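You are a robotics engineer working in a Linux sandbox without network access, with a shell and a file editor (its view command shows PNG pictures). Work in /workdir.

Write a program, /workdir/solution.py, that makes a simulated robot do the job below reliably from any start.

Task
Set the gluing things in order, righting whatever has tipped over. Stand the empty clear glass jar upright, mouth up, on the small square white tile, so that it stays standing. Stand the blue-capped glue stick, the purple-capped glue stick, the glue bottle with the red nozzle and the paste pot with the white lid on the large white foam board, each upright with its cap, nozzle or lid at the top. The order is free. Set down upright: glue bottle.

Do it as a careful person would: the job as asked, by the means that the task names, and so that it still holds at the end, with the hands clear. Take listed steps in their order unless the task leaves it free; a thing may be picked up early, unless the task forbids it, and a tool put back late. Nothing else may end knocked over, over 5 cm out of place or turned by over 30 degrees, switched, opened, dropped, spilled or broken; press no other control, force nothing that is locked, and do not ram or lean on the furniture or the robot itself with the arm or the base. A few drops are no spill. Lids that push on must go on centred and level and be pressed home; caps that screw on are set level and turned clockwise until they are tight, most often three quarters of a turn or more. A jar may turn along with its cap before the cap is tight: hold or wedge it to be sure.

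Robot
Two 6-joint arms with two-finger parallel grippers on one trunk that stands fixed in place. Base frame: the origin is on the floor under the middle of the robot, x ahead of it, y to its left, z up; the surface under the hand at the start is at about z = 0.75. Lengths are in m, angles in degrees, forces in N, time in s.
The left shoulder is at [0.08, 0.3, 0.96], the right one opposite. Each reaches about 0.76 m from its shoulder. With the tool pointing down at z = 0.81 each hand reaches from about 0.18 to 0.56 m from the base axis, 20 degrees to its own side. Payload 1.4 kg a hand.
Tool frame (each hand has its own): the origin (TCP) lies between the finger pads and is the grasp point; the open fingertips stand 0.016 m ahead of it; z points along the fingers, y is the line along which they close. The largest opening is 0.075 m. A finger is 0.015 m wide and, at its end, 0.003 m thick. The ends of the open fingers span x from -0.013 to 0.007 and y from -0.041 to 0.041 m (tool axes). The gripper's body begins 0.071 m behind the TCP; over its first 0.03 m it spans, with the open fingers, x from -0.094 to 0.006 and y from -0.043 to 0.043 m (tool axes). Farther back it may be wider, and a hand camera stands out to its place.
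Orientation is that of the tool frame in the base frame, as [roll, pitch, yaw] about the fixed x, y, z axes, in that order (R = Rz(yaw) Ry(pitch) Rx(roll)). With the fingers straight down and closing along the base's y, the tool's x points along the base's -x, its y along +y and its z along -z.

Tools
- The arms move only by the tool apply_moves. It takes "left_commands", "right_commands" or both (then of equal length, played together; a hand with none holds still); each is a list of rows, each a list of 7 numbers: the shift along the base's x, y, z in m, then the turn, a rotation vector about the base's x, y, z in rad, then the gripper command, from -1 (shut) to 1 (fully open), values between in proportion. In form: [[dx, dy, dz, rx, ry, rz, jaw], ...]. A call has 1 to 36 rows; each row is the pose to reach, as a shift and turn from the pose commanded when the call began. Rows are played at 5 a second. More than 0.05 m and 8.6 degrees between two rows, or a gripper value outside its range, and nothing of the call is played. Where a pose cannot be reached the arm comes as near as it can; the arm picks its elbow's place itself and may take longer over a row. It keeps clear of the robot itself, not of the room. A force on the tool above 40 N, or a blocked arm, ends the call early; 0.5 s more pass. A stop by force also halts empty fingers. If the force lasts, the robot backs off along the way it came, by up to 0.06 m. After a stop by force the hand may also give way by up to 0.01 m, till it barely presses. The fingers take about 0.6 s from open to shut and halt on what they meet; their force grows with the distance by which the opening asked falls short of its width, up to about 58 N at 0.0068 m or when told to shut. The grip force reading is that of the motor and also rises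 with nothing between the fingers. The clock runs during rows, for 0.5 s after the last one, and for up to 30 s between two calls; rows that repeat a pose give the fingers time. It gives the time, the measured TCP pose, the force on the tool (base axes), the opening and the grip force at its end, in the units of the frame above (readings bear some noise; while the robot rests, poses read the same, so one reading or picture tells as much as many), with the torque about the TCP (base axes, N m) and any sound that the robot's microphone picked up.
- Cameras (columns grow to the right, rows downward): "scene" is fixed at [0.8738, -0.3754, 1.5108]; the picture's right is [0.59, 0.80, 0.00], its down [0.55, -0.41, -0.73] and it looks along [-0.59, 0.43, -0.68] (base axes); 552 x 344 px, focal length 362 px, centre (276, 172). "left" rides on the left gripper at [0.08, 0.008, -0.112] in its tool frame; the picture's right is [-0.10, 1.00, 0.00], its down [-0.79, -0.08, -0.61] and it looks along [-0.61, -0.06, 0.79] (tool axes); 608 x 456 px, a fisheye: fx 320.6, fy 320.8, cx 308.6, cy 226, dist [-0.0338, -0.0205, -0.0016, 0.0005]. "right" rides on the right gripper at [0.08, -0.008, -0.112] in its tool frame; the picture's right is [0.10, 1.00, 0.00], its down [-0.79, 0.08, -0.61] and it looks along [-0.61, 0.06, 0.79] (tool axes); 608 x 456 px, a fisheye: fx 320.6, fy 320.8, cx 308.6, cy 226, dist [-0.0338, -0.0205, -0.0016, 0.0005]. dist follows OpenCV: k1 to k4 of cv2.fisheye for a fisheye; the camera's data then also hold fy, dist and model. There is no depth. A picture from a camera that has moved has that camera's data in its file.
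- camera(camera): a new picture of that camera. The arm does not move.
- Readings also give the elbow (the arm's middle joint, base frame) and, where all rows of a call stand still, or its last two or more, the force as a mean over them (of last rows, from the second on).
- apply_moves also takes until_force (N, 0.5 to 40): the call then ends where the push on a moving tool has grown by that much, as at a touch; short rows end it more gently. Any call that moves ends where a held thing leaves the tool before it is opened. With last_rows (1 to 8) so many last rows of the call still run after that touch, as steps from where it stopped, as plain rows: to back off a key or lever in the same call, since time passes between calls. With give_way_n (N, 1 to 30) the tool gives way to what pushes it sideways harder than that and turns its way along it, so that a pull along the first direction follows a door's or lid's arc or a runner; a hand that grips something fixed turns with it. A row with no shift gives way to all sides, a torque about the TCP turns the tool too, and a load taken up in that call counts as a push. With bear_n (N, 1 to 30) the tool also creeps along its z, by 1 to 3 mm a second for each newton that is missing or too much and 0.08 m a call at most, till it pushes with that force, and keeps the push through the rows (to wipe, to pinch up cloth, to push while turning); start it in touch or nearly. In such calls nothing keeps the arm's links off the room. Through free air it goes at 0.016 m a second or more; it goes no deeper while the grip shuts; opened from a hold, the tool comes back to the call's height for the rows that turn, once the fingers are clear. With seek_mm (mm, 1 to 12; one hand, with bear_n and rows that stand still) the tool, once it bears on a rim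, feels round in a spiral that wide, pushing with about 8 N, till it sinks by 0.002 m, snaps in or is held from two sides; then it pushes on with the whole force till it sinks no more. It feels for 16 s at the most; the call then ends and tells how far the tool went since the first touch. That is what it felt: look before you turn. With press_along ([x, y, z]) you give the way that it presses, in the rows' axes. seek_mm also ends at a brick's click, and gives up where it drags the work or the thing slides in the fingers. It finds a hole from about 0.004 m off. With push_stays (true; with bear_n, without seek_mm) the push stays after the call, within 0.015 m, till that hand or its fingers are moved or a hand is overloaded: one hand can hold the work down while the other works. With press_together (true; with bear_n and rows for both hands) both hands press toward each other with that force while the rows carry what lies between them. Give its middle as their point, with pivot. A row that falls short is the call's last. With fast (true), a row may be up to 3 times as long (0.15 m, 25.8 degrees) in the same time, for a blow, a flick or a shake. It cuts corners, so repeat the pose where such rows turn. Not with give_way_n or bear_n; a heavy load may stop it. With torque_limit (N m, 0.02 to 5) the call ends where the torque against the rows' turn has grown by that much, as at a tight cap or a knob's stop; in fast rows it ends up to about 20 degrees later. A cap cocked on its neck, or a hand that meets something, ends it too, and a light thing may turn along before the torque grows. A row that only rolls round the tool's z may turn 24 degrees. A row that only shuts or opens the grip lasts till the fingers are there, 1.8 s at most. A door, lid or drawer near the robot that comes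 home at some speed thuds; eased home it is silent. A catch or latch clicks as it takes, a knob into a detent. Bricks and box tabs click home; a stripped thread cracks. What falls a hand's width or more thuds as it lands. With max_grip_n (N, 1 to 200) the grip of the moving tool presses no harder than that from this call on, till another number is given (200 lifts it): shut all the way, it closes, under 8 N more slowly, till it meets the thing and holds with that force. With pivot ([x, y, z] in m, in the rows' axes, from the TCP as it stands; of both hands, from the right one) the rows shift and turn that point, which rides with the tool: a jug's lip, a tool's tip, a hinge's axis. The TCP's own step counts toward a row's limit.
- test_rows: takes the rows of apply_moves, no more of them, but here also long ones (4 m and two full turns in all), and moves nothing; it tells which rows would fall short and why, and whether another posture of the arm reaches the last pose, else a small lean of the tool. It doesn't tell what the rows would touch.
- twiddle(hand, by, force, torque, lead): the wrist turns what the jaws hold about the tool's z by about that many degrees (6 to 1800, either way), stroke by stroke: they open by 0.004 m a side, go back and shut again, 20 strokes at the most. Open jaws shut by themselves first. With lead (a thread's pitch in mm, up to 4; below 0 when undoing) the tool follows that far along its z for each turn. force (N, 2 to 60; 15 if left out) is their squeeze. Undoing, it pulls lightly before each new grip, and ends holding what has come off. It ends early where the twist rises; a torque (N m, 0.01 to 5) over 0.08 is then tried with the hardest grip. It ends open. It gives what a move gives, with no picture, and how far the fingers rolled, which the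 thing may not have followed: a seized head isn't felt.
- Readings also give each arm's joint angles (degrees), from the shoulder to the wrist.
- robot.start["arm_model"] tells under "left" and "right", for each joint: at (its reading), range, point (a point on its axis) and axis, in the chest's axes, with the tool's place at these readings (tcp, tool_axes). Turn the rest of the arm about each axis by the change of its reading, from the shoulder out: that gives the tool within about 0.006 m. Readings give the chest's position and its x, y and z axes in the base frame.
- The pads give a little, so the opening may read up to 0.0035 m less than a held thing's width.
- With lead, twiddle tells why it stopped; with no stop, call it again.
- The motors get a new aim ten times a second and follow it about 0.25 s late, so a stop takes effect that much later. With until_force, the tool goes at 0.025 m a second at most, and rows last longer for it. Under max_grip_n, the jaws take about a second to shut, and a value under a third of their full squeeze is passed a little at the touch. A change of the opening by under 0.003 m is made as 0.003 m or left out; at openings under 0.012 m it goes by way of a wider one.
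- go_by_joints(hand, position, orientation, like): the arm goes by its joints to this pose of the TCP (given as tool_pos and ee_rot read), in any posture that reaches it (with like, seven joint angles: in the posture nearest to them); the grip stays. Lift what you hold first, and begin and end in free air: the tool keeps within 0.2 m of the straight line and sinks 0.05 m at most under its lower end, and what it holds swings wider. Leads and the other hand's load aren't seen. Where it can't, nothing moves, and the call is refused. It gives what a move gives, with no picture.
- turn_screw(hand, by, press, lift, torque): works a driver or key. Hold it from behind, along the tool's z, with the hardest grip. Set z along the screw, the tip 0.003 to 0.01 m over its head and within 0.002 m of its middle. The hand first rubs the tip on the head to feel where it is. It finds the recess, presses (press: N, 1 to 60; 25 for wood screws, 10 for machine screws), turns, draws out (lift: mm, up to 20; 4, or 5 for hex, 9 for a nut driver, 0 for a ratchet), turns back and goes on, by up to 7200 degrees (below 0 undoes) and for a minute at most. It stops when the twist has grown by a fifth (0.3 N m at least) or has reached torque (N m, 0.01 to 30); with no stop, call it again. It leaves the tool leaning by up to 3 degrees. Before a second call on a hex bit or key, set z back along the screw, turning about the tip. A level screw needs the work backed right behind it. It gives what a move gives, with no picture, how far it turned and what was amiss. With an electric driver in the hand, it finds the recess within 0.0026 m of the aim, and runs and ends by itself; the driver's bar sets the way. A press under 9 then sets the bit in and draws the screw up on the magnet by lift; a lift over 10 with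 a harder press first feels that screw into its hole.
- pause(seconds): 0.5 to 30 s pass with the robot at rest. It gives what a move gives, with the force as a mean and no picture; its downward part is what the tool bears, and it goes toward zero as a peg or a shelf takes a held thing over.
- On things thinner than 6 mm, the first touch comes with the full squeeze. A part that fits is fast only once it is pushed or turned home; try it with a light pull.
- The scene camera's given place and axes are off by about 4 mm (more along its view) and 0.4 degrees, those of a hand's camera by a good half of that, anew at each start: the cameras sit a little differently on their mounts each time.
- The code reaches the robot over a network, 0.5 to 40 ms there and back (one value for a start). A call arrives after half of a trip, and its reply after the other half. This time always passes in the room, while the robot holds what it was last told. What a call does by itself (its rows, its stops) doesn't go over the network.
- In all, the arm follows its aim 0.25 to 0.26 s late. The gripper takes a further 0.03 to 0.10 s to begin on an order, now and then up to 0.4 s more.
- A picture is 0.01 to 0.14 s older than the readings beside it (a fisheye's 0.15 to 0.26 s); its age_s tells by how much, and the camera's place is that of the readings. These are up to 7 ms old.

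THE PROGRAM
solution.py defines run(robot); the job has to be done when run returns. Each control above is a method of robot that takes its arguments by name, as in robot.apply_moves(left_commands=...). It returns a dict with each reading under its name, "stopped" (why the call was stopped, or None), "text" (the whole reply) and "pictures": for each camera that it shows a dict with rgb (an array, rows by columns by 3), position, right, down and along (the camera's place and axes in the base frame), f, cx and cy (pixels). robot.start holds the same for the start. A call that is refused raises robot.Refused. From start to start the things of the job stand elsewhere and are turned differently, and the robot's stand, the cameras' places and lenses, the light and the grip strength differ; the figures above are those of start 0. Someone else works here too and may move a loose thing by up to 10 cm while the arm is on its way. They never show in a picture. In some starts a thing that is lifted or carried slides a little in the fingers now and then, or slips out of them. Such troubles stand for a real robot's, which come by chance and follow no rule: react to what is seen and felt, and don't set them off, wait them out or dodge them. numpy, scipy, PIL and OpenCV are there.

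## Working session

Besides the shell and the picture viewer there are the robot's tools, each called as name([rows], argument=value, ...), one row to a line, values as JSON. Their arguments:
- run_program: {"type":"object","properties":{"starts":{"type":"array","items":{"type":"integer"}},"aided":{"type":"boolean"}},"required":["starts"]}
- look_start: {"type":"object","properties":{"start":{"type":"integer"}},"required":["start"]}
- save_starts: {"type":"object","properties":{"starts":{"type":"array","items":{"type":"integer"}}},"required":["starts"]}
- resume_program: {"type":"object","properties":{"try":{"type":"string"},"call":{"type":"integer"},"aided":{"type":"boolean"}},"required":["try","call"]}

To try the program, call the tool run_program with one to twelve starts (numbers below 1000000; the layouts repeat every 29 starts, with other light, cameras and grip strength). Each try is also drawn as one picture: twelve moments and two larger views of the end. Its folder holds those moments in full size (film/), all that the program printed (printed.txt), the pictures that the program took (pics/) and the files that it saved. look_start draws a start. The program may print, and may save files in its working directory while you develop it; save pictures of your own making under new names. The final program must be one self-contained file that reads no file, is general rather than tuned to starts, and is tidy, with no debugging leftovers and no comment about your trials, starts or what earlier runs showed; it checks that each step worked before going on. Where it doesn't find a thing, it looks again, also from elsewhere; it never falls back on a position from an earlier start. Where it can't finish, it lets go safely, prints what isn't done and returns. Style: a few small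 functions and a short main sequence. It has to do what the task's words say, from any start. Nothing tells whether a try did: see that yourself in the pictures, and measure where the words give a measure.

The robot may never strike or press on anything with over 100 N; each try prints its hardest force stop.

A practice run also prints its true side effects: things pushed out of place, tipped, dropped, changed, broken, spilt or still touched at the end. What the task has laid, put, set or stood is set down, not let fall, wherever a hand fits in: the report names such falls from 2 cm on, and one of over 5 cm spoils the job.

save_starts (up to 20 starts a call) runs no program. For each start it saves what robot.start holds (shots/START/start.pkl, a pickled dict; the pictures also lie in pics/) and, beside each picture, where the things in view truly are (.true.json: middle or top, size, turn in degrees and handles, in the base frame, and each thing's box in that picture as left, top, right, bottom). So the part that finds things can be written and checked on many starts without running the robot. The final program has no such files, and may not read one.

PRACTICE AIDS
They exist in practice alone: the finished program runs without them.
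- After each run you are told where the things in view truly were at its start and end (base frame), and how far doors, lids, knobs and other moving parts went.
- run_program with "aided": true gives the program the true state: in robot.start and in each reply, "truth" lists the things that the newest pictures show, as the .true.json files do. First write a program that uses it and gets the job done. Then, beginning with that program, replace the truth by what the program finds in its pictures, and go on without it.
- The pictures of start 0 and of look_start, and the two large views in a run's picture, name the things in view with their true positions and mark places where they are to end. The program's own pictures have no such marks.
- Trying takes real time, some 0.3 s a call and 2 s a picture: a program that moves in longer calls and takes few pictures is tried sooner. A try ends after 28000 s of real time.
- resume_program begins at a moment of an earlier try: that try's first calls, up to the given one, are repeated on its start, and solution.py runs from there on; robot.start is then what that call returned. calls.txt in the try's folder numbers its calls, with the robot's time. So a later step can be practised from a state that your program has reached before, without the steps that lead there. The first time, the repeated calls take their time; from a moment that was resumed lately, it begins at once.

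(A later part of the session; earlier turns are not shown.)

```bash
cd /workdir/dev; cat p1_geometry.py p2_vision.py
```

```text
"""Stand the glass jar on the tile and the four glue things on the foam board.

A pose is (x, y, z, heading, tilt, lean): the frame is turned by tilt about y, by lean about x,
then by heading about z. A thing's origin is the middle of its foot, so tilt 0 is upright.
A hand that points straight down has tilt pi.
"""
from collections import Counter, namedtuple
from contextlib import suppress

import cv2
import numpy as np
from scipy import ndimage
from scipy.spatial.transform import Rotation

TABLE = 0.75
UP = np.array([0.0, 0.0, 1.0])
DEG = np.pi / 180
RNG = np.random.default_rng(0)


class Trouble(Exception):
    """A step did not work as planned."""


# ---------------------------------------------------------------- things

# A part is a frustum about the thing's z. `rims` tells which of its ends show as edges.
Part = namedtuple("Part", "low high foot head colour rims flat power", defaults=((1, 1), 1, 2))
SHAPES = {
    "board": [Part(0.005, 0.005, 0.12, 0.12, "white", flat=0.17 / 0.24, power=60)],
    "tile": [Part(0.006, 0.006, 0.035, 0.035, "white", power=60)],
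    "bottle": [Part(0.134, 0.148, 0.014, 0.014, "red"),
               Part(0.150, 0.175, 0.006, 0.003, "red", (0, 1)),
               Part(0.098, 0.134, 0.033, 0.014, "solid", (0, 0), 0.72, 2.4),
               Part(0.002, 0.098, 0.033, 0.033, "solid", (1, 0), 0.64, 3)],
    "blue stick": [Part(0.054, 0.083, 0.010, 0.010, "blue"),
                   Part(0.0, 0.054, 0.010, 0.010, "solid", (1, 0))],
    "purple stick": [Part(0.054, 0.083, 0.010, 0.010, "purple"),
                     Part(0.0, 0.054, 0.010, 0.010, "solid", (1, 0))],
    "paint pot": [Part(0.041, 0.053, 0.024, 0.024, "green"),
                  Part(0.001, 0.037, 0.026, 0.026, "solid", (1, 0))],
    "paste pot": [Part(0.053, 0.053, 0.024, 0.024, "lid"),
                  Part(0.041, 0.053, 0.024, 0.024, "solid", (0, 1)),
                  Part(0.001, 0.037, 0.026, 0.026, "solid", (1, 0))],
    "jar": [Part(0.001, 0.073, 0.033, 0.033, "glass", (1, 0)),
            Part(0.075, 0.088, 0.030, 0.030, "glass", (0, 1))],
}
SUPPORTS = ("board", "tile")
STRIPES = {"blue stick": 0.014, "purple stick": 0.014, "paste pot": 0.038}      # dark rings, by height

# Where a thing goes, and how it may be gripped when upright and when lying. A grip tells the
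# distance from the foot, how far the axis lies beyond the TCP, and the width between the fingers.
Grip = namedtuple("Grip", "height depth width")
Job = namedtuple("Job", "support spot upright lying")
JOBS = {
    "blue stick": Job("board", (0.035, -0.075), [Grip(0.043, 0, 0.020)], [Grip(0.045, 0.012, 0.020)]),
    "purple stick": Job("board", (0.035, -0.005), [Grip(0.043, 0, 0.020)], [Grip(0.045, 0.012, 0.020)]),
    "paste pot": Job("board", (-0.035, -0.01), [Grip(0.028, 0, 0.050)], [Grip(0.028, 0, 0.050)]),
    "bottle": Job("board", (0.0, 0.07), [Grip(0.150, 0, 0.029)], [Grip(0.075, 0.006, 0.065)]),
    "jar": Job("tile", (0, 0), [Grip(0.055, 0, 0.065)],
               [Grip(0.05, 0, 0.065), Grip(0.04, 0.008, 0.065), Grip(0.02, 0.005, 0.065)]),
}


def unit(v):
    return v / (np.linalg.norm(v, axis=-1, keepdims=True) + 1e-12)


def dot(a, b):
    return (a * b).sum(-1)


def wrap(angle):
    return (angle + np.pi) % (2 * np.pi) - np.pi


def grid(*values):
    """All combinations of the values, one a row."""
    return np.stack(np.meshgrid(*values, indexing="ij"), -1).reshape(-1, len(values)).astype(float)


def poses_at(places, headings=0.0, tilts=0.0, leans=0.0):
    """The poses at each of the places with each combination of the angles."""
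    places, angles = np.atleast_2d(places), grid(headings, tilts, leans)
    return np.c_[np.repeat(places, len(angles), 0), np.tile(angles, (len(places), 1))]


def frame(pose):
    """The axes of poses, as matrix columns."""
    angles = np.moveaxis(pose[..., 3:], -1, 0)
    (ch, ct, cl), (sh, st, sl) = np.cos(angles), np.sin(angles)
    rows = [ch * ct - sh * sl * st, -sh * cl, ch * st + sh * sl * ct,
            sh * ct + ch * sl * st, ch * cl, sh * st - ch * sl * ct, -cl * st, sl, cl * ct]
    return np.stack(rows, -1).reshape(pose.shape[:-1] + (3, 3))


def to_world(pose, points):
    return pose[..., None, :3] + points @ frame(pose).swapaxes(-1, -2)


def shifted(pose, along=0.0, up=0.0):
    """Poses moved along their own z and upward."""
    moved = np.array(pose)
    moved[..., :3] += along * frame(pose)[..., 2] + up * UP
    return moved


def middle(pose):
    """About the middle of a thing."""
    return shifted(pose, 0.044)[:3]


def carried(pose, old, new):
    """Where a pose goes that rides on a frame of the same heading and lean as this moves from old to new."""
    place = new[:3] + frame(new) @ frame(old).T @ (pose[:3] - old[:3])
    return np.r_[place, pose[3:] + new[3:] - old[3:]]


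def stride(steps):
    """The length of changes of pose, a radian counting as 0.35 m."""
    return np.linalg.norm(steps * [1, 1, 1, 0.35, 0.35, 0.35], axis=-1)


def progress(way):
    """How far along a row of poses each of them lies."""
    return np.r_[0, np.cumsum(stride(np.diff(way, axis=0)))]


def is_upright(pose):
    return np.cos(pose[..., 4]) > 0.9


def is_lying(pose):
    return abs(np.cos(pose[..., 4])) < 0.5


def length_of(name):
    return max(part.high for part in SHAPES[name])


def lying_height(name):
    return max(part.foot * part.flat for part in SHAPES[name])


def distance_to(name, pose, points):
    """Signed distance from points to a thing, each part taken as round."""
    local = (points - pose[:3]) @ frame(pose)
    radial, z, nearest = np.hypot(local[..., 0], local[..., 1]), local[..., 2], np.inf
    for part in SHAPES[name]:
        out = radial - np.interp(z, [part.low, part.high], [part.foot, part.head])
        over = np.maximum(part.low - z, z - part.high)
        gap = np.hypot(out.clip(0), over.clip(0)) + np.maximum(out, over).clip(None, 0)
        nearest = np.minimum(nearest, gap)
    return nearest


def ring(part, end, angles):
    """Points on a part's foot (end 0) or head (end 1)."""
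    c, s = np.cos(angles), np.sin(angles)
    radius = (part.foot, part.head)[end] * (abs(c) ** part.power + abs(s) ** part.power) ** (-1 / part.power)
    return np.stack([radius * c * part.flat, radius * s, 0 * c + (part.low, part.high)[end]], -1)


def rims(part):
    angles = np.linspace(0, 2 * np.pi, 96 if part.power > 9 else 16, endpoint=False)
    return np.vstack([ring(part, end, angles) for end in (0, 1)])


def skin(name):
    """A few points on a thing's surface, in its own frame."""
    return np.vstack([rims(part) for part in SHAPES[name]])


# ---------------------------------------------------------------- arms

UPPER_ARM, FOREARM = 0.264, 0.2522
FRICTION = np.array([0.2, 0.5, 0.35, 0.25, 0.38, 0.28]) * DEG       # how far each joint trails its command
OFFSET_SPREAD = np.array([0.5, 0.6, 0.5, 0.5, 0.4, 3, 2, 3]) * DEG      # how far off each pivot may read
CAMERA = np.array([0.08, 0.0, -0.112])
FINGERTIPS = np.array([[0.0057, -0.0395, 0.016], [0.0057, 0.0395, 0.016]])
# The open hand as balls (x, y, z, radius) in the tool frame.
FINGER = np.array([[2, 39.5, 12, 5], [-8, 39.5, 12, 5], [0, 42, -3, 7], [-16, 42, -3, 7],
                   [-2, 46, -20, 9], [-26, 46, -20, 9], [-4, 50, -40, 12], [-26, 50, -40, 12],
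                   [-48, 50, -44, 12], [-4, 50, -60, 12], [-32, 50, -60, 12], [-60, 50, -58, 12],
                   [-86, 50, -58, 12]]) / 1000
PALM = np.vstack([grid([-12, -44, -76], [-25, 0, 25], [-72], [17]),
                  grid([-44], [0], [-100, -133, -166], [35]),
                  grid([5, 30, 55], [0], [-115], [12]), [[88, 0, -120, 24]]]) / 1000
HAND = np.vstack([PALM, FINGER, FINGER * [1, -1, 1, 1]])


def linkage(sign, tcp, axes, offsets=np.zeros(8)):
    """The six joints' places and axes at tool poses, and the angle left to the nearest limit."""
    tool_x, tool_z = axes[..., 0], axes[..., 2]
    wrist = tcp - 0.0436 * tool_x - 0.1665 * tool_z
    base = np.array([0.06, 0.3 * sign, 0.96]) + 0 * wrist
    out = unit((wrist - base) * [1, 1, 0])
    across = np.cross(UP, out)
    link = unit(tool_z - dot(tool_z, across)[..., None] * across)
    hinge = np.cross(link, across)
    shoulder, knuckle = base + 0.02 * out, wrist - 0.074 * link
    span = knuckle - shoulder
    cosine = (dot(span, span) - UPPER_ARM ** 2 - FOREARM ** 2) / (2 * UPPER_ARM * FOREARM)
    bend = np.arccos(cosine.clip(-1, 1))
    lean = (np.arctan2(dot(span, out), span[..., 2])
            - np.arctan2(FOREARM * np.sin(bend), UPPER_ARM + FOREARM * np.cos(bend)))
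    elbow = shoulder + UPPER_ARM * (np.sin(lean)[..., None] * out + np.cos(lean)[..., None] * UP)
    nod = wrap(np.arctan2(dot(link, out), link[..., 2]) - lean - bend - 13.8 * DEG)
    swing = np.arcsin(dot(tool_z, across).clip(-1, 1))
    roll = np.arctan2(dot(hinge, axes[..., 1]), dot(hinge, -tool_x))
    slack = np.min([bend - 15 * DEG, 155 * DEG - bend, lean + 60 * DEG, 88 * DEG - abs(nod - offsets[5]),
                    75 * DEG - abs(swing - offsets[6]), 118 * DEG - abs(roll - offsets[7]), out[..., 0] + 0.1], axis=0)
    places = np.stack([base, shoulder, elbow, knuckle, wrist, wrist], -2)
    return places, np.stack([UP + 0 * out, across, across, across, hinge, tool_z], -2), slack


def pivots(sign, tcp, axes):
    """The places and axes about which an arm may be off: its mount's x and y, then its joints."""
    places, joint_axes, _ = linkage(sign, tcp, axes)
    return places[[0, 0, *range(6)]], np.r_[np.eye(3)[:2], joint_axes]


def pivot_slopes(sign, tcp, axes, point):
    """How a point on the tool shifts, and the tool turns, with each pivot (a column each)."""
    places, pivot_axes = pivots(sign, tcp, axes)
    return np.c_[np.cross(pivot_axes, point - places), pivot_axes].T


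def change(old, new):
    """The shift and the turn from one (place, axes) to another."""
    return np.r_[new[0] - old[0], Rotation.from_matrix(new[1] @ old[1].T).as_rotvec()]


def changed(tool, step):
    return tool[0] + step[:3], Rotation.from_rotvec(step[3:]).as_matrix() @ tool[1]


def arm_balls(sign, poses):
    """Centres and radii of balls that cover hand, wrist and forearm."""
    places, axes, _ = linkage(sign, poses[..., :3], frame(poses))
    elbow, knuckle, wrist = places[..., 2, :], places[..., 3, :], places[..., 4, :]
    links = [wrist + 0.045 * axes[..., 4, :]] + [knuckle + u * (elbow - knuckle) for u in (0, 0.2, 0.4, 0.6)]
    centres = np.concatenate([to_world(poses, HAND[:, :3]), np.stack(links, -2)], -2)
    return centres, np.r_[HAND[:, 3], [0.048] * len(links)]


class Arm:
    """One arm, moved in true poses.

    `offsets` holds what its pivots are off by, `lead` how far each joint's command is ahead of it.
    The TCP's place in the home pose is the datum at which the readings hold.
    """

    def __init__(self, robot, side):
        self.robot, self.side, self.sign = robot, side, 1 if side == "left" else -1
        self.note(robot.start)
        self.home, self.lead, self.jaw = self.tool, np.zeros(6), 1.0
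        self.adjust(np.zeros(8))
        self.camera = (robot.start["pictures"][side]["position"] - self.tool[0]) @ self.tool[1]

    def note(self, reply):
        axes = Rotation.from_euler("xyz", reply[self.side + "_ee_rot"], degrees=True).as_matrix()
        self.tool = np.array(reply[self.side + "_tool_pos"]), axes
        self.opening = reply[self.side + "_opening"]

    def adjust(self, offsets):
        self.offsets, self.datum = offsets, 0
        self.datum = self.corrected(*self.home)[0] - self.home[0]

    def corrected(self, tcp, axes):
        """The tool's true place and axes for read ones."""
        places, pivot_axes = pivots(self.sign, tcp, axes)
        turns = Rotation.from_rotvec(self.offsets[:, None] * pivot_axes).as_matrix()
        for place, turn in zip(places[::-1], turns[::-1]):
            tcp, axes = place + turn @ (tcp - place), turn @ axes
        return tcp - self.datum, axes

    def as_read(self, pose):
        """What the readings will say when the hand is truly at a pose."""
        tool = wanted = pose[:3], frame(pose)
        for _ in range(3):
            tool = changed(tool, change(self.corrected(*tool), wanted))
        return tool

    @property
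    def pose(self):
        tcp, axes = self.corrected(*self.tool)
        heading, lean, tilt = Rotation.from_matrix(axes).as_euler("ZXY")
        return np.r_[tcp, heading, tilt % (2 * np.pi), lean]

    def play(self, steps, **options):
        rows = [[*map(float, step), self.jaw] for step in steps]
        try:
            reply = self.robot.apply_moves(**{self.side + "_commands": rows}, **options)
        except self.robot.Refused as refusal:
            raise Trouble(refusal) from refusal
        self.note(reply)
        return reply["stopped"]

    def pass_through(self, poses, eagerness=3.0, **options):
        """One call with a row for each pose, each joint led by what friction holds it back."""
        tool, steps = self.tool, []
        commanded = changed(tool, pivot_slopes(self.sign, *tool, tool[0])[:, 2:] @ self.lead)
        for pose in poses:
            last, tool = tool, self.as_read(pose)
            slopes = pivot_slopes(self.sign, *tool, tool[0])[:, 2:]
            turns = np.linalg.solve(slopes, change(last, tool))
            self.lead = (self.lead + eagerness * turns).clip(-FRICTION, FRICTION)
            steps.append(change(commanded, changed(tool, slopes @ self.lead)))
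        stopped = self.play(steps, **options)
        self.lead = (self.lead + np.linalg.solve(slopes, change(self.tool, tool))).clip(-FRICTION, FRICTION)
        if stopped or stride(change(self.tool, tool)) > 0.06:
            raise Trouble(stopped or "the arm did not follow")

    def follow(self, way, speed, **options):
        """Go along a row of poses, easing in and out."""
        covered = progress(way)
        count = int(7.5 * covered[-1] / speed) + 2
        eased = covered[-1] * (1 - np.cos(np.linspace(0, np.pi, count + 1)[1:])) / 2
        poses = np.column_stack([np.interp(eased, covered, values) for values in way.T])
        for some in np.array_split(poses, (count + 35) // 36):
            self.pass_through(some, **options)

    def move(self, goal, speed=0.05, **options):
        self.follow(np.array([self.pose, goal]), speed, **options)

    def settle(self, goal, tolerance=0.0015):
        """Take out what is left between the hand and a pose."""
        for _ in range(5):
            shift, turn = change(self.tool, self.as_read(goal)).reshape(2, 3) @ self.tool[1]
            miss = np.linalg.norm([shift * [0.7, 1, 0.5], turn * 0.06])
            trace("settle", miss * 1e3)
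            if not tolerance < miss < (0.04 if self.holding else 0.02):
                break
            self.pass_through([goal] * 3, eagerness=0.7)
        if miss > 0.01:
            raise Trouble("the hand fell short of its pose")

    def set_jaw(self, value, **options):
        self.jaw = value
        self.play(np.zeros((5, 6)), **options)
< truncated lines 342-353 >
...# a thing at rest is free only in x, y and heading
EDGE = 1.5          # pixels on either side of an edge at which colours are compared


def ramp(value, low, high):
    return ((value - low) / (high - low)).clip(0, 1)


def shade_on_sheets(foreign, tones):
    """How much darker pixels are than the large, evenly coloured patch that they lie in; NaN outside such patches."""
    slopes = np.hypot(*np.gradient(cv2.GaussianBlur(tones[..., :2], (0, 0), 1.5), axis=(0, 1))).sum(2)
    patches = ndimage.label(foreign & (slopes < 0.03) & (tones[..., 2] > -0.7))[0]
    shade = np.full(foreign.shape, np.nan)
    for patch in np.flatnonzero(np.bincount(patches.ravel())[1:] > 1500) + 1:
        light = tones[patches == patch, 2]
        shade[patches == patch] = np.percentile(light, 65) - light
    return shade


def colour_maps(rgb, table_pixels):
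    """For each of COLOURS, how much each pixel looks like it. The table's wood sets the balance."""
    logs = np.log(cv2.GaussianBlur(rgb.astype(np.float32), (0, 0), 0.8) + 4)
    tones = np.dstack([logs[..., 0] - logs[..., 1], logs[..., 2] - logs[..., 1], logs[..., 1]])
    wood = tones[table_pixels]
    warmth = wood[:, 0] - wood[:, 1]
    wood = wood[(warmth > 0.2) & (warmth < 0.6) & (wood[:, 2] > 4.2)]
    tones -= np.median(wood, 0)
    red, blue, light = np.moveaxis(tones, -1, 0)
    pale, green = (blue - red) / 0.45, -(red + 0.8 * blue)
    chroma = np.hypot(red + 0.21, blue - 0.24)
    hue = np.arctan2(blue - 0.24, red + 0.21)
    not_wood = np.maximum(ramp(pale, 0.1, 0.9), ramp(abs(green), 0.12, 0.4))
    maps = {"white": ramp(pale.clip(0, 1) + 1.5 * light.clip(-0.3, 0.5), 0, 1.6) * ramp(chroma, 0.6, 0.35),
            "solid": not_wood * (0.7 + 0.6 * ramp(light, 0.45, -0.25)),
            "glass": green.clip(-0.03, 0.1) / 0.07 - light.clip(-0.5, 0.4),
            "detail": np.tanh((logs - cv2.GaussianBlur(logs, (0, 0), 3)).mean(2) / 0.03)}
    maps["lid"] = maps["white"] * (1 + 0.25 * maps["detail"])
    foreign = (abs(green - 0.04) > 0.16) | (abs(pale - 0.3) > 1.1) | (light < -1.1)
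    foreign = cv2.dilate(cv2.medianBlur(foreign.astype(np.uint8), 3), np.ones((5, 5))) > 0
    maps["glass"][foreign] = 6 * shade_on_sheets(foreign, tones)[foreign].clip(-0.07, 0.25)
    for name, angle in HUES.items():
        tinted = ramp(abs(wrap(hue - angle * DEG)), 38 * DEG, 20 * DEG) * ramp(chroma, 0.15, 0.65)
        maps[name] = cv2.dilate(tinted, cv2.getStructuringElement(cv2.MORPH_CROSS, (3, 3)))
    return np.stack([maps[name] for name in COLOURS]).astype(np.float32)


class View:
    """A picture, from an arm's camera or (arm None) from the scene camera."""

    def __init__(self, picture, arm, arms):
        self.arm, self.dist = arm, picture.get("dist")
        self.focal = np.array([picture["f"], picture.get("fy", picture["f"])])
        self.centre = np.array([picture["cx"], picture["cy"]])
        axes = Rotation.from_matrix(np.array([picture[k] for k in ("right", "down", "along")]).T)
        self.given = self.eye, self.axes = np.array(picture["position"]), axes.as_matrix()
        self.tool = arm.tool if arm else None
        self.brightness = cv2.GaussianBlur(picture["rgb"].max(2), (0, 0), 0.7)
        self.robot = self.robot_mask(picture["rgb"].shape[:2], arms)
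        spots = self.project(grid(np.arange(0.25, 0.8, 0.01), np.arange(-0.6, 0.6, 0.01), [TABLE]))
        spots = spots[((spots > 0) & (spots < self.robot.shape[::-1])).all(1)].astype(int)
        self.maps = colour_maps(picture["rgb"], (spots[:, 1], spots[:, 0]))
        self.place(np.zeros(6))

    def robot_mask(self, size, arms):
        """The pixels that show the robot itself or lie outside a fisheye's circle."""
        mask = np.zeros(size, np.uint8)
        if self.arm:
            mask[np.hypot(*(np.indices(size)[::-1] - self.centre[:, None, None])) > 308] = 1
            edge = np.array([[7, 0, 17], [7, 4, 17], [-13, 0, 17], [7, 25, -45], [7, 25, -71], [7, 0, -71],
                             [-35, 0, -20], [-97, 0, -47]]) / 1000 + [0, self.arm.opening / 2, 0]
            palm = grid([-0.097, 0.007], [-0.05, 0, 0.05], [-0.052, -0.1])
            for piece in (edge, edge * [1, -1, 1], palm):
                corners = self.project(self.tool[0] + piece @ self.tool[1].T).astype(np.int32)
                cv2.fillConvexPoly(mask, cv2.convexHull(corners), 1)
            return cv2.dilate(mask, np.ones((11, 11)))
        for arm in arms:
            centres, radii = arm_balls(arm.sign, arm.pose)
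            sizes = (radii + 0.01) * self.focal[0] / np.linalg.norm(centres - self.eye, axis=1)
            for (u, v), size in zip(self.project(centres).astype(int).tolist(), sizes):
                cv2.circle(mask, (u, v), int(size), 1, -1)
        return mask

    def place(self, error):
        """Put the camera where it truly was, given the arm's errors and its own shift and turn."""
        self.error, (eye, axes) = error, self.given
        if self.arm:
            tcp, tool_axes = self.arm.corrected(*self.tool)
            eye, axes = tcp + tool_axes @ self.arm.camera, tool_axes @ self.tool[1].T @ axes
            self.slopes = pivot_slopes(self.arm.sign, *self.tool, eye + self.arm.datum)
            self.slopes[:3] -= pivot_slopes(self.arm.sign, *self.arm.home, self.arm.home[0])[:3]
        self.eye, self.axes = changed((eye, axes), error)

    def project(self, points):
        local = (points - self.eye) @ self.axes
        if self.dist is None:
            return local[..., :2] / local[..., 2:].clip(0.01) * self.focal + self.centre
        off_axis = np.hypot(local[..., 0], local[..., 1]) + 1e-9
        angle = np.arctan2(off_axis, local[..., 2]).clip(0, 1.4)
        bent = angle * np.polyval([*self.dist[::-1], 1], angle ** 2)
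        return local[..., :2] * (bent / off_axis)[..., None] * self.focal + self.centre

    def covering(self, things, but=None):
        """This view, from now on without the pixels that show the robot, the supports' edges or these things.

        Where the thing left out stands before another, its own colours still count.
        """
        masks = np.zeros((2,) + self.robot.shape, np.uint8)
        for name in sorted(things, key=lambda name: (name in SUPPORTS, -np.linalg.norm(middle(things[name]) - self.eye))):
            for part in SHAPES[name] if name != "jar" else ():
                hull = cv2.convexHull(self.project(to_world(things[name], rims(part))).round().astype(np.int32))
                for mask in masks if name != but else masks[:name not in SUPPORTS]:
                    cv2.polylines(mask, [hull], True, int(name != but), 16 if name == but else 6)
                    if name not in SUPPORTS:
                        cv2.fillConvexPoly(mask, hull, int(name != but))
        self.blind = np.where(masks | self.robot, np.float32("nan"), np.float32(0))
        return self

    def sample(self, colour, points):
        """A colour map's values at points in space; NaN where the picture doesn't show them."""
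        pixels, values = self.project(points), self.maps[COLOURS.index(colour)] + self.blind[int(colour in ("solid", "glass"))]
        return ndimage.map_coordinates(values, [pixels[..., 1], pixels[..., 0]], order=1, cval=np.nan)

    def shows(self, colour, points):
        return np.isfinite(self.sample("solid" if colour == "glass" else colour, points))


def outline(part, poses, eye, count=48):
    """A part's outline seen from the eye: points, outward directions, and the length each stands for.

    Hidden points, and those of a flat top that is turned from the light, have length 0.
    The inner half of a glass's mouth has a negative one.
    """
    count *= 2 if part.power > 9 else 1
    angles = (np.arange(count) + 0.5) * 2 * np.pi / count
    foot, head = ring(part, 0, angles), ring(part, 1, angles)
    along = (ring(part, 0, angles + 1e-3) - foot) * 2e3 * np.pi / count
    axes = frame(poses)
    eye = np.einsum("nji,nj->ni", axes, eye - poses[:, :3])[:, None]
    facing = dot(eye - foot, np.cross(along, head - foot + 1e-6 * UP)) > 0
    points, tangents, lengths = [], [], []
    skip = 2 if part.foot > 0.02 else 4
    for end, rim in enumerate((foot, head)):
        if part.rims[end]:
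            shown = 1.0 * (facing != ((eye[..., 2] > part.high) if end else (eye[..., 2] < part.low)))
            if end and part.colour == "glass":
                shown = 2 * shown - 1
            if part.low == part.high:
                shown *= (eye[..., 2] > part.high) & is_upright(poses)[:, None]
            points.append(rim[::skip] + 0 * eye)
            tangents.append(along[::skip] * skip + 0 * eye)
            lengths.append(shown[:, ::skip])
    turning = np.diff(facing.astype(int), prepend=facing[:, -1:])
    steps = int(np.ceil((part.high - part.low) * count / 0.3))
    for k in (turning.argmax(1), turning.argmin(1)) if steps else ():
        side = (head - foot)[k][:, None]
        points.append(foot[k][:, None] + (np.arange(steps)[:, None] + 0.5) / steps * side)
        tangents.append(np.repeat(side / steps, steps, 1))
        lengths.append(np.repeat(turning.any(1, keepdims=True), steps, 1))
    points, tangents, lengths = (np.concatenate(v, 1) for v in (points, tangents, lengths))
    outward = np.cross(tangents, unit(points - eye))
    lengths = lengths * np.linalg.norm(outward, axis=-1)
    outward = unit(outward) * np.sign(dot(outward, points - (part.low + part.high) / 2 * UP))[..., None]
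    return to_world(poses, points), outward @ axes.swapaxes(1, 2), lengths


def find_edges(view, name, pose, reach):
    """Search `reach` pixels across a thing's outline for its edges.

    Each row tells that a point of the thing (3 numbers) should lie in a plane through the
    camera (its normal in the camera's axes, 3 numbers), with what weight, and its part's number.
    """
    offsets = np.arange(-reach - EDGE, reach + EDGE + 0.1, 0.5)
    span, rows = int(4 * EDGE), []
    for number, part in enumerate(SHAPES[name]):
        points, outward, lengths = (v[0] for v in outline(part, pose[None], view.eye))
        pixel = np.linalg.norm(points - view.eye, axis=1, keepdims=True) / view.focal[0]
        across = view.sample(part.colour, points[:, None] + (outward * pixel)[:, None] * offsets[:, None])
        contrast = np.nan_to_num(across[:, :-span] - across[:, span:]) * np.sign(lengths)[:, None]
        at = offsets[:-span] + EDGE
        best = (contrast * (1 - 0.3 * (at / reach) ** 2)).argmax(1)
        strength = contrast[np.arange(len(best)), best]
        peak = (contrast - 0.6 * strength[:, None]).clip(0) * (abs(at - at[best, None]) <= 2)
        miss = (peak @ at / (peak.sum(1) + 1e-9))[:, None]
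        weights = ramp(strength, 0.05, 0.4) * np.sqrt((abs(lengths) / pixel[:, 0] / 4).clip(0, 1))
        weights *= np.isfinite(across[:, len(offsets) // 2]) * (0.5 if part.colour == "solid" else 1)
        normals = (outward - unit(points - view.eye) * miss / view.focal[0]) @ view.axes
        rows.append(np.c_[(points - pose[:3]) @ frame(pose), normals, weights, 0 * weights + number][weights > 0])
    return np.vstack(rows)


def edge_equations(view, edges, pose, reach, swell=np.zeros(4)):
    """Weighted rows: how each edge's miss changes with the camera's shift and turn (6 numbers), the
    thing's pose (6) and its parts' swell (4), and the miss itself in pixels. Stray edges count little."""
    points = to_world(pose, edges[:, :3])
    rays = points - view.eye
    push = edges[:, 3:6] @ view.axes.T * view.focal[0] / np.linalg.norm(rays, axis=1, keepdims=True)
    part = edges[:, 7:] == np.arange(4)
    miss, lever = dot(push, rays) + part @ swell, np.cross(points - pose[:3], push)
    hinges = np.c_[UP, frame(pose)[:, 1], [np.cos(pose[3]), np.sin(pose[3]), 0]]
    rows = np.c_[-push, np.cross(push, rays), push, lever @ hinges, part, miss]
    return rows * (edges[:, 6] / np.hypot(1, miss / max(reach / 5, 0.8)))[:, None]


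def newton_step(slopes, misses, strayed, spread):
    """The change that best cuts the misses and keeps the unknowns within their spread."""
    return -np.linalg.solve(slopes.T @ slopes + np.diag(spread ** -2.0), slopes.T @ misses + strayed / spread ** 2)


def camera_shift(views):
    """How far a hand's camera sits off its given place, from where its views show the open fingertips."""
    view, brightness = views[0], np.percentile([view.brightness for view in views], 75, axis=0)
    tcp, axes = view.arm.corrected(*view.tool)
    expected, tips = view.project(tcp + FINGERTIPS @ axes.T), []
    for left, top in expected.round().astype(int) - 16:
        window = brightness[top:top + 33, left:left + 33]
        dark = window <= np.percentile(window, [5, 70]).mean()
        dark[-1] = True
        pieces = cv2.connectedComponents(dark.astype(np.uint8))[1]
        rows, columns = np.nonzero(pieces == pieces[-1, 0])
        tips.append([left + columns[rows <= rows.min() + 3].mean(), top + rows.min()])
    slopes = [(view.project(tcp + (FINGERTIPS - step) @ axes.T) - expected).ravel() for step in np.eye(3) / 1000]
    return newton_step(1000 * np.transpose(slopes), (expected - tips).ravel(), np.zeros(3), np.full(3, 0.003))


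def calibrate(views, arms, things, reaches, doubt=1.0):
    """Fit the arms' offsets (to `doubt` times their spread), each view's own small error and the things' poses."""
    own = [[0.001] * 3 + [0.2 * DEG] * 3 if view.arm else [0.005] * 3 + [0.4 * DEG] * 3 for view in views]
    spread = np.concatenate([doubt * OFFSET_SPREAD] * 2 + own + [PLACE_SPREAD] * len(things))
    first_thing = 16 + 6 * len(views)
    x = np.concatenate([arm.offsets for arm in arms] + [view.error for view in views] + list(things.values()))
    expected = np.r_[x[:16] * (doubt < 1), np.zeros(6 * len(views)), x[first_thing:]]
    for view in views:
        view.place(view.error)
    for reach in reaches:
        found = [(i, k, name, find_edges(view.covering(things, but=name), name, things[name], reach))
                 for i, view in enumerate(views) for k, name in enumerate(things)]
        for _ in range(4):
            slopes, misses = [], []
            for i, k, name, edges in found:
                rows = 0.5 * edge_equations(views[i], edges, things[name], reach)
                slope = np.zeros((len(rows), len(x)))
                slope[:, 16 + 6 * i:][:, :6] = rows[:, :6]
                slope[:, first_thing + 6 * k:][:, :6] = rows[:, 6:12]
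                if views[i].arm:
                    slope[:, 8 * arms.index(views[i].arm):][:, :8] = rows[:, :6] @ views[i].slopes
                slopes.append(slope)
                misses.append(rows[:, -1])
            x = x + newton_step(np.vstack(slopes), np.concatenate(misses), x - expected, spread)
            for arm, offsets in zip(arms, x[:16].reshape(2, 8)):
                arm.adjust(offsets)
            for view, error in zip(views, x[16:first_thing].reshape(-1, 6)):
                view.place(error)
            things.update(zip(things, x[first_thing:].reshape(-1, 6)))
```

```bash
cd /workdir/dev; tail -n 12 p1_geometry.py; head -n 12 p2_vision.py; cat p3_plan.py
```

```text
        if miss > 0.01:
            raise Trouble("the hand fell short of its pose")

    def set_jaw(self, value, **options):
        self.jaw = value
        self.play(np.zeros((5, 6)), **options)

    @property
    def holding(self):
        return self.jaw < 0 and self.opening > 0.008


# ---------------------------------------------------------------- pictures

COLOURS = ("white", "lid", "solid", "glass", "red", "purple", "blue", "green", "detail")
HUES = {"red": -1, "purple": 60, "blue": 133, "green": -142}
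FIXED = 1e-5
PLACE_SPREAD = [0.1, 0.1, FIXED, 0.3, FIXED, FIXED]     # a thing at rest is free only in x, y and heading
EDGE = 1.5          # pixels on either side of an edge at which colours are compared


def ramp(value, low, high):
    return ((value - low) / (high - low)).clip(0, 1)

# ---------------------------------------------------------------- planning

CELL = 0.01
CORNER = np.array([-0.1, -0.9])
CELLS = CORNER + CELL * grid(np.arange(120), np.arange(180)).reshape(120, 180, 2)
HOVER = 0.075       # how far the hand stands back from a thing before and after holding it
LIFT = 0.04         # how high a thing is carried
BLOCKED = 1000      # costs from here on mean that a pose can't be had


class World:
    """What is known of the table: the things' poses, and how high it is elsewhere."""

    def __init__(self):
        self.things = {}
        self.bare = np.zeros(CELLS.shape[:2], bool)
        self.relief = np.full(CELLS.shape[:2], 0.93)

    def without(self, name):
        return {other: pose for other, pose in self.things.items() if other != name}

    def height(self, points):
        cell = np.round((points[..., :2] - CORNER) / CELL).astype(int).clip(0, np.array(self.relief.shape) - 1)
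        return self.relief[cell[..., 0], cell[..., 1]]

    def depth_on(self, support, points):
        """How far inside a support's edge points lie."""
        part, pose = SHAPES[support][0], self.things[support]
        local = (points[..., :2] - pose[:2]) @ frame(pose)[:2, :2]
        return (part.foot * np.array([part.flat, 1]) - abs(local)).min(-1)

    def floor(self, points):
        """The height of the table or support under points."""
        level = np.full(points.shape[:-1], TABLE)
        for support in SUPPORTS:
            if support in self.things:
                level[self.depth_on(support, points) > 0] = TABLE + SHAPES[support][0].high
        return level

    def at_rest(self, name, pose):
        """About where a thing comes to rest that is let go at a pose: on an end or on its side, whichever is nearer."""
        rest = np.r_[pose[:4], np.round(pose[4] / (np.pi / 2)) * np.pi / 2, 0]
        return shifted(rest, up=self.floor(pose[:3]) - to_world(rest, skin(name))[:, 2].min())

    def gaps(self, points, radii, ignore=None):
        """Free space from balls to the ground, the robot's trunk and the things."""
        x, y, z = np.moveaxis(points, -1, 0)
        beam, pole = np.hypot((x - 0.16).clip(0), (z - 0.865).clip(0)), np.hypot(x + 0.065, y) - 0.05
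        gap = np.min([z - self.height(points) + 0.005, beam, pole], axis=0)
        for name, pose in self.without(ignore).items():
            if name not in SUPPORTS:
                gap = np.minimum(gap, distance_to(name, pose, points))
        return gap - radii


def awkwardness(gap, slack=1.0):
    """The cost of a pose with this much free space and this far from the joints' limits."""
    lack = (0.005 - gap).clip(0) / 0.02 + np.maximum(5 * DEG - slack, 0) / (20 * DEG)
    cost = 6 * np.exp(-gap.clip(0) / 0.01) + 2 * np.exp(-np.maximum(slack, 0) / (12 * DEG))
    return cost + BLOCKED * ((lack > 0) + lack)


def pose_cost(world, arm, poses, ignore=None):
    """Awkwardness of hand poses."""
    slack = linkage(arm.sign, poses[..., :3], frame(poses), arm.offsets)[2]
    gap = np.zeros_like(slack)
    gap[slack > 0] = world.gaps(*arm_balls(arm.sign, poses[slack > 0]), ignore).min(-1)
    return awkwardness(gap, slack)


def route(world, arm, goal, load=None):
    """Poses along a short, roomy curve to a goal. The hand's load, if any, stays low and over free ground."""
    held = load and (to_world(world.things[load], skin(load)) - arm.pose[:3]) @ frame(arm.pose)

    def costs(poses):
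        cost = 1 + pose_cost(world, arm, poses, load)
        if load:
            points = to_world(poses, held)
            cost += awkwardness(world.gaps(points, 0, load).min(-1))
            cost += 100 * abs(points[..., 2].min(-1) - TABLE - LIFT) + 5 * (world.height(points) > TABLE + 0.01).any(-1)
        return cost

    u = np.linspace(0, 1, 40)[:, None]
    bezier = np.array([1, 3, 3, 1]) * u ** np.arange(4) * (1 - u) ** np.arange(3, -1, -1)
    spread = np.array([0.1, 0.1, 0.03, 0.4, 0.05, 0.05] if load else [0.1, 0.1, 0.12, 0.5, 0.4, 0.1])
    best = np.linspace(arm.pose, goal, 4)
    allowed = max(BLOCKED, 1.05 * costs(best[[0, 3]]).max())
    for attempt in range(25):
        knots = np.repeat(best[None], 40, 0)
        noise = RNG.normal(size=(39, 2, 6)) + RNG.normal(size=(39, 1, 6))
        knots[1:, 1:3] += RNG.random((39, 1, 1)) ** 2 * spread * noise
        knots[1:, 1:3, 2] = np.maximum(knots[1:, 1:3, 2], best[[0, 3], 2].min())
        ways = bezier @ knots
        cost = costs(ways[:, 1:])
        choice = (cost * (stride(np.diff(ways, axis=1)) + 0.001)).sum(-1).argmin()
        best = knots[choice]
        if attempt >= 4 and cost[choice].max() < allowed:
            return ways[choice]
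    raise Trouble("found no clear way")


def travel(world, arm, goal):
    """Take an empty hand to a pose, if need be by way of one from which it can turn freely."""
    try:
        arm.follow(route(world, arm, goal), 0.15)
    except Trouble:
        for pose in np.array([0.4, 0.25 * arm.sign, 1.0, 0, 155 * DEG, 0]), goal:
            arm.follow(route(world, arm, pose), 0.15)


TILTS = np.arange(0, 360, 5) * DEG      # the hand's tilt against that of the thing it holds
HEADINGS = np.arange(-165, 166, 15) * DEG


def alike(name, pose):
    """The poses, alike to the eye, in which a hand of the same heading and lean can hold a thing."""
    if not is_lying(pose) and name != "bottle":
        return poses_at(pose[:3], HEADINGS, pose[4])
    leans = 0.0 if name == "bottle" else np.arange(-40, 41, 5) * DEG
    return np.vstack([poses_at(pose[:3], wrap(pose[3] + half * np.pi), pose[4] * (-1) ** half, leans)
                      for half in (0, 1)])


def hand_for(poses, tilt, grip):
    """The hand's poses for holding a thing at poses."""
    hand = shifted(poses, grip.height)
    hand[..., 4] = (hand[..., 4] + tilt) % (2 * np.pi)
    return shifted(hand, -grip.depth)


def hold_costs(world, arms, name, poses, grip):
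    """Cost of taking or leaving a thing at each of the poses, by arm and tilt: [pose, arm, tilt]."""
    hands = hand_for(np.repeat(poses[:, None], len(TILTS), 1), TILTS, grip)
    pitch = np.pi - hands[..., 4]
    fits = (pitch > -45 * DEG) & (pitch < 75 * DEG) & (abs(hands[..., 3]) < 170 * DEG)
    palm = to_world(hand_for(np.zeros((len(TILTS), 6)), TILTS, grip), PALM[:, :3])
    fits &= (distance_to(name, np.zeros(6), palm) - PALM[:, 3]).min(-1) > 0.004
    costs = np.full((len(poses), len(arms), len(TILTS)), np.inf)
    for i, arm in enumerate(arms):
        stages = np.stack([shifted(hands[fits], *step) for step in [(0, LIFT), *grid(np.linspace(0, -HOVER, 4), 0)]])
        cost = pose_cost(world, arm, stages, name)
        cost = cost.max(0) + 0.5 * cost.mean(0)
        costs[:, i][fits] = cost + 0.8 * (pitch[fits] - 20 * DEG) ** 2
    return costs


def roominess_cost(world, name, poses):
    """Cost of the room that a thing itself has at poses."""
    points = to_world(poses, skin(name))
    points[..., 2] = points[..., 2].clip(TABLE + 0.02)
    gap = world.gaps(points, 0, name).min(-1)
    return awkwardness(gap - 0.004)


def goal_poses(world, name):
    """Upright poses on a thing's support, and how far each is from the thing's own spot."""
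    job = JOBS[name]
    support, part = world.things[job.support].copy(), SHAPES[job.support][0]
    support[3] = wrap(2 * support[3]) / 2
    spots = np.zeros((1, 2))
    if job.support == "board":
        spots = np.vstack([job.spot, grid([-0.04, 0, 0.04], np.linspace(-0.075, 0.075, 5))])
    places = to_world(support, np.c_[spots, np.full(len(spots), part.high)])
    poses = poses_at(places, HEADINGS)
    away = np.repeat(np.linalg.norm(spots - job.spot, axis=1), len(HEADINGS))
    return poses, 15 * away + roominess_cost(world, name, poses)


def resting_poses(world, name):
    """Poses on the bare table, clear of everything, in which a thing can wait for a new grip."""
    pose = world.things[name]
    places = grid(np.arange(0.25, 0.6, 0.03), np.arange(-0.6, 0.6, 0.03), TABLE, HEADINGS[::2], 0, 0)
    if not is_upright(pose):
        places[:, 2] += lying_height(name)
        places = shifted(np.vstack([places + [0, 0, 0, 0, turn, 0] for turn in (np.pi / 2, -np.pi / 2)]), -0.04)
    away = np.linalg.norm(places[:, :2] - pose[:2], axis=1)
    points = to_world(places, skin(name) * [1.8, 1.8, 1])
    bare = (world.height(points) < TABLE + 0.001).all(-1) & (away < 0.4)
    places, away = places[bare], away[bare]
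    surroundings = world.height(shifted(places, 0.044)[:, None, :3] + grid(*[np.linspace(-0.1, 0.1, 7)] * 2, 0))
    return places, 4 * away + 10 * (surroundings > TABLE + 0.01).mean(-1) + roominess_cost(world, name, places)


Plan = namedtuple("Plan", "cost name arm grip tilt source target final")


def plan_move(world, arms, name):
    """The best way to take a thing to its goal or, where one grip can't do that, part of the way."""
    source = alike(name, world.things[name])
    grips = JOBS[name].lying if is_lying(source[0]) else JOBS[name].upright
    goals, goal_cost = goal_poses(world, name)
    leave = hold_costs(world, arms, name, goals, grips[0]) + goal_cost[:, None, None]

    def best(grip, targets, costs, final):
        take = hold_costs(world, arms, name, source, grip)
        total = take.min(0) + costs + 3 * grips.index(grip)
        target, arm, tilt = np.unravel_index(total.argmin(), total.shape)
        start = (take[:, arm, tilt] + 0.3 * abs(source[:, 3] - targets[target, 3])).argmin()
        pose = np.r_[source[start, :4], targets[target, 4] + wrap(source[start, 4] - targets[target, 4]), source[start, 5]]
        return Plan(total.min(), name, arms[arm], grip, TILTS[tilt], pose, targets[target], final)

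    plans = [best(grips[0], goals, leave, True)]
    if plans[0].cost > 12:
        rests, rest_cost = resting_poses(world, name)
        at_rest = hold_costs(world, arms, name, rests, grips[0])
        rest_cost += 4 + (at_rest + leave.min(0)).min((1, 2))
        fair = rest_cost < BLOCKED
        rests, rest_cost = rests[fair], rest_cost[fair]
        for grip in grips:
            if len(rests) and plans[-1].cost > 12:
                costs = at_rest[fair] if grip is grips[0] else hold_costs(world, arms, name, rests, grip)
                plans.append(best(grip, rests, costs + rest_cost[:, None, None], False))
    return min(plans, key=lambda plan: plan.cost)


def next_move(world, arms, names):
    """The plan for the first of these things that a hand can get at, or else the least cramped plan."""
    plans = []
    for name in names:
        plans.append(plan_move(world, arms, name))
        if plans[-1].cost < BLOCKED:
            break
    return min(plans, key=lambda plan: plan.cost)


def lookouts(world, arm, point, count):
    """Up to `count` unlike hand poses from which the camera sees a point clear of the fingers."""
    choices = grid([0.25, 0.3, 0.36, 0.44, 0.52], HEADINGS, np.pi - np.arange(-20, 41, 10) * DEG)
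    poses = np.c_[np.tile(point, (len(choices), 1)), choices[:, 1:], np.zeros(len(choices))]
    sight = choices[:, :1] * [-np.sin(20 * DEG), 0, np.cos(20 * DEG)] + CAMERA
    poses[:, :3] = to_world(poses, -sight[:, None])[:, 0]
    cost, chosen = pose_cost(world, arm, shifted(poses, up=-0.015)) + 5 * choices[:, 0], []
    cost += pose_cost(world, arm, poses) + 0.5 * abs(poses[:, 4] - np.pi)
    while len(chosen) < count and cost.min() < BLOCKED:
        chosen.append(poses[cost.argmin()])
        apart = np.linalg.norm((poses - chosen[-1]) * [6, 6, 6, 1, 1.5, 0], axis=1)
        cost = cost + 4 * np.exp(-apart ** 2)
    return chosen
```

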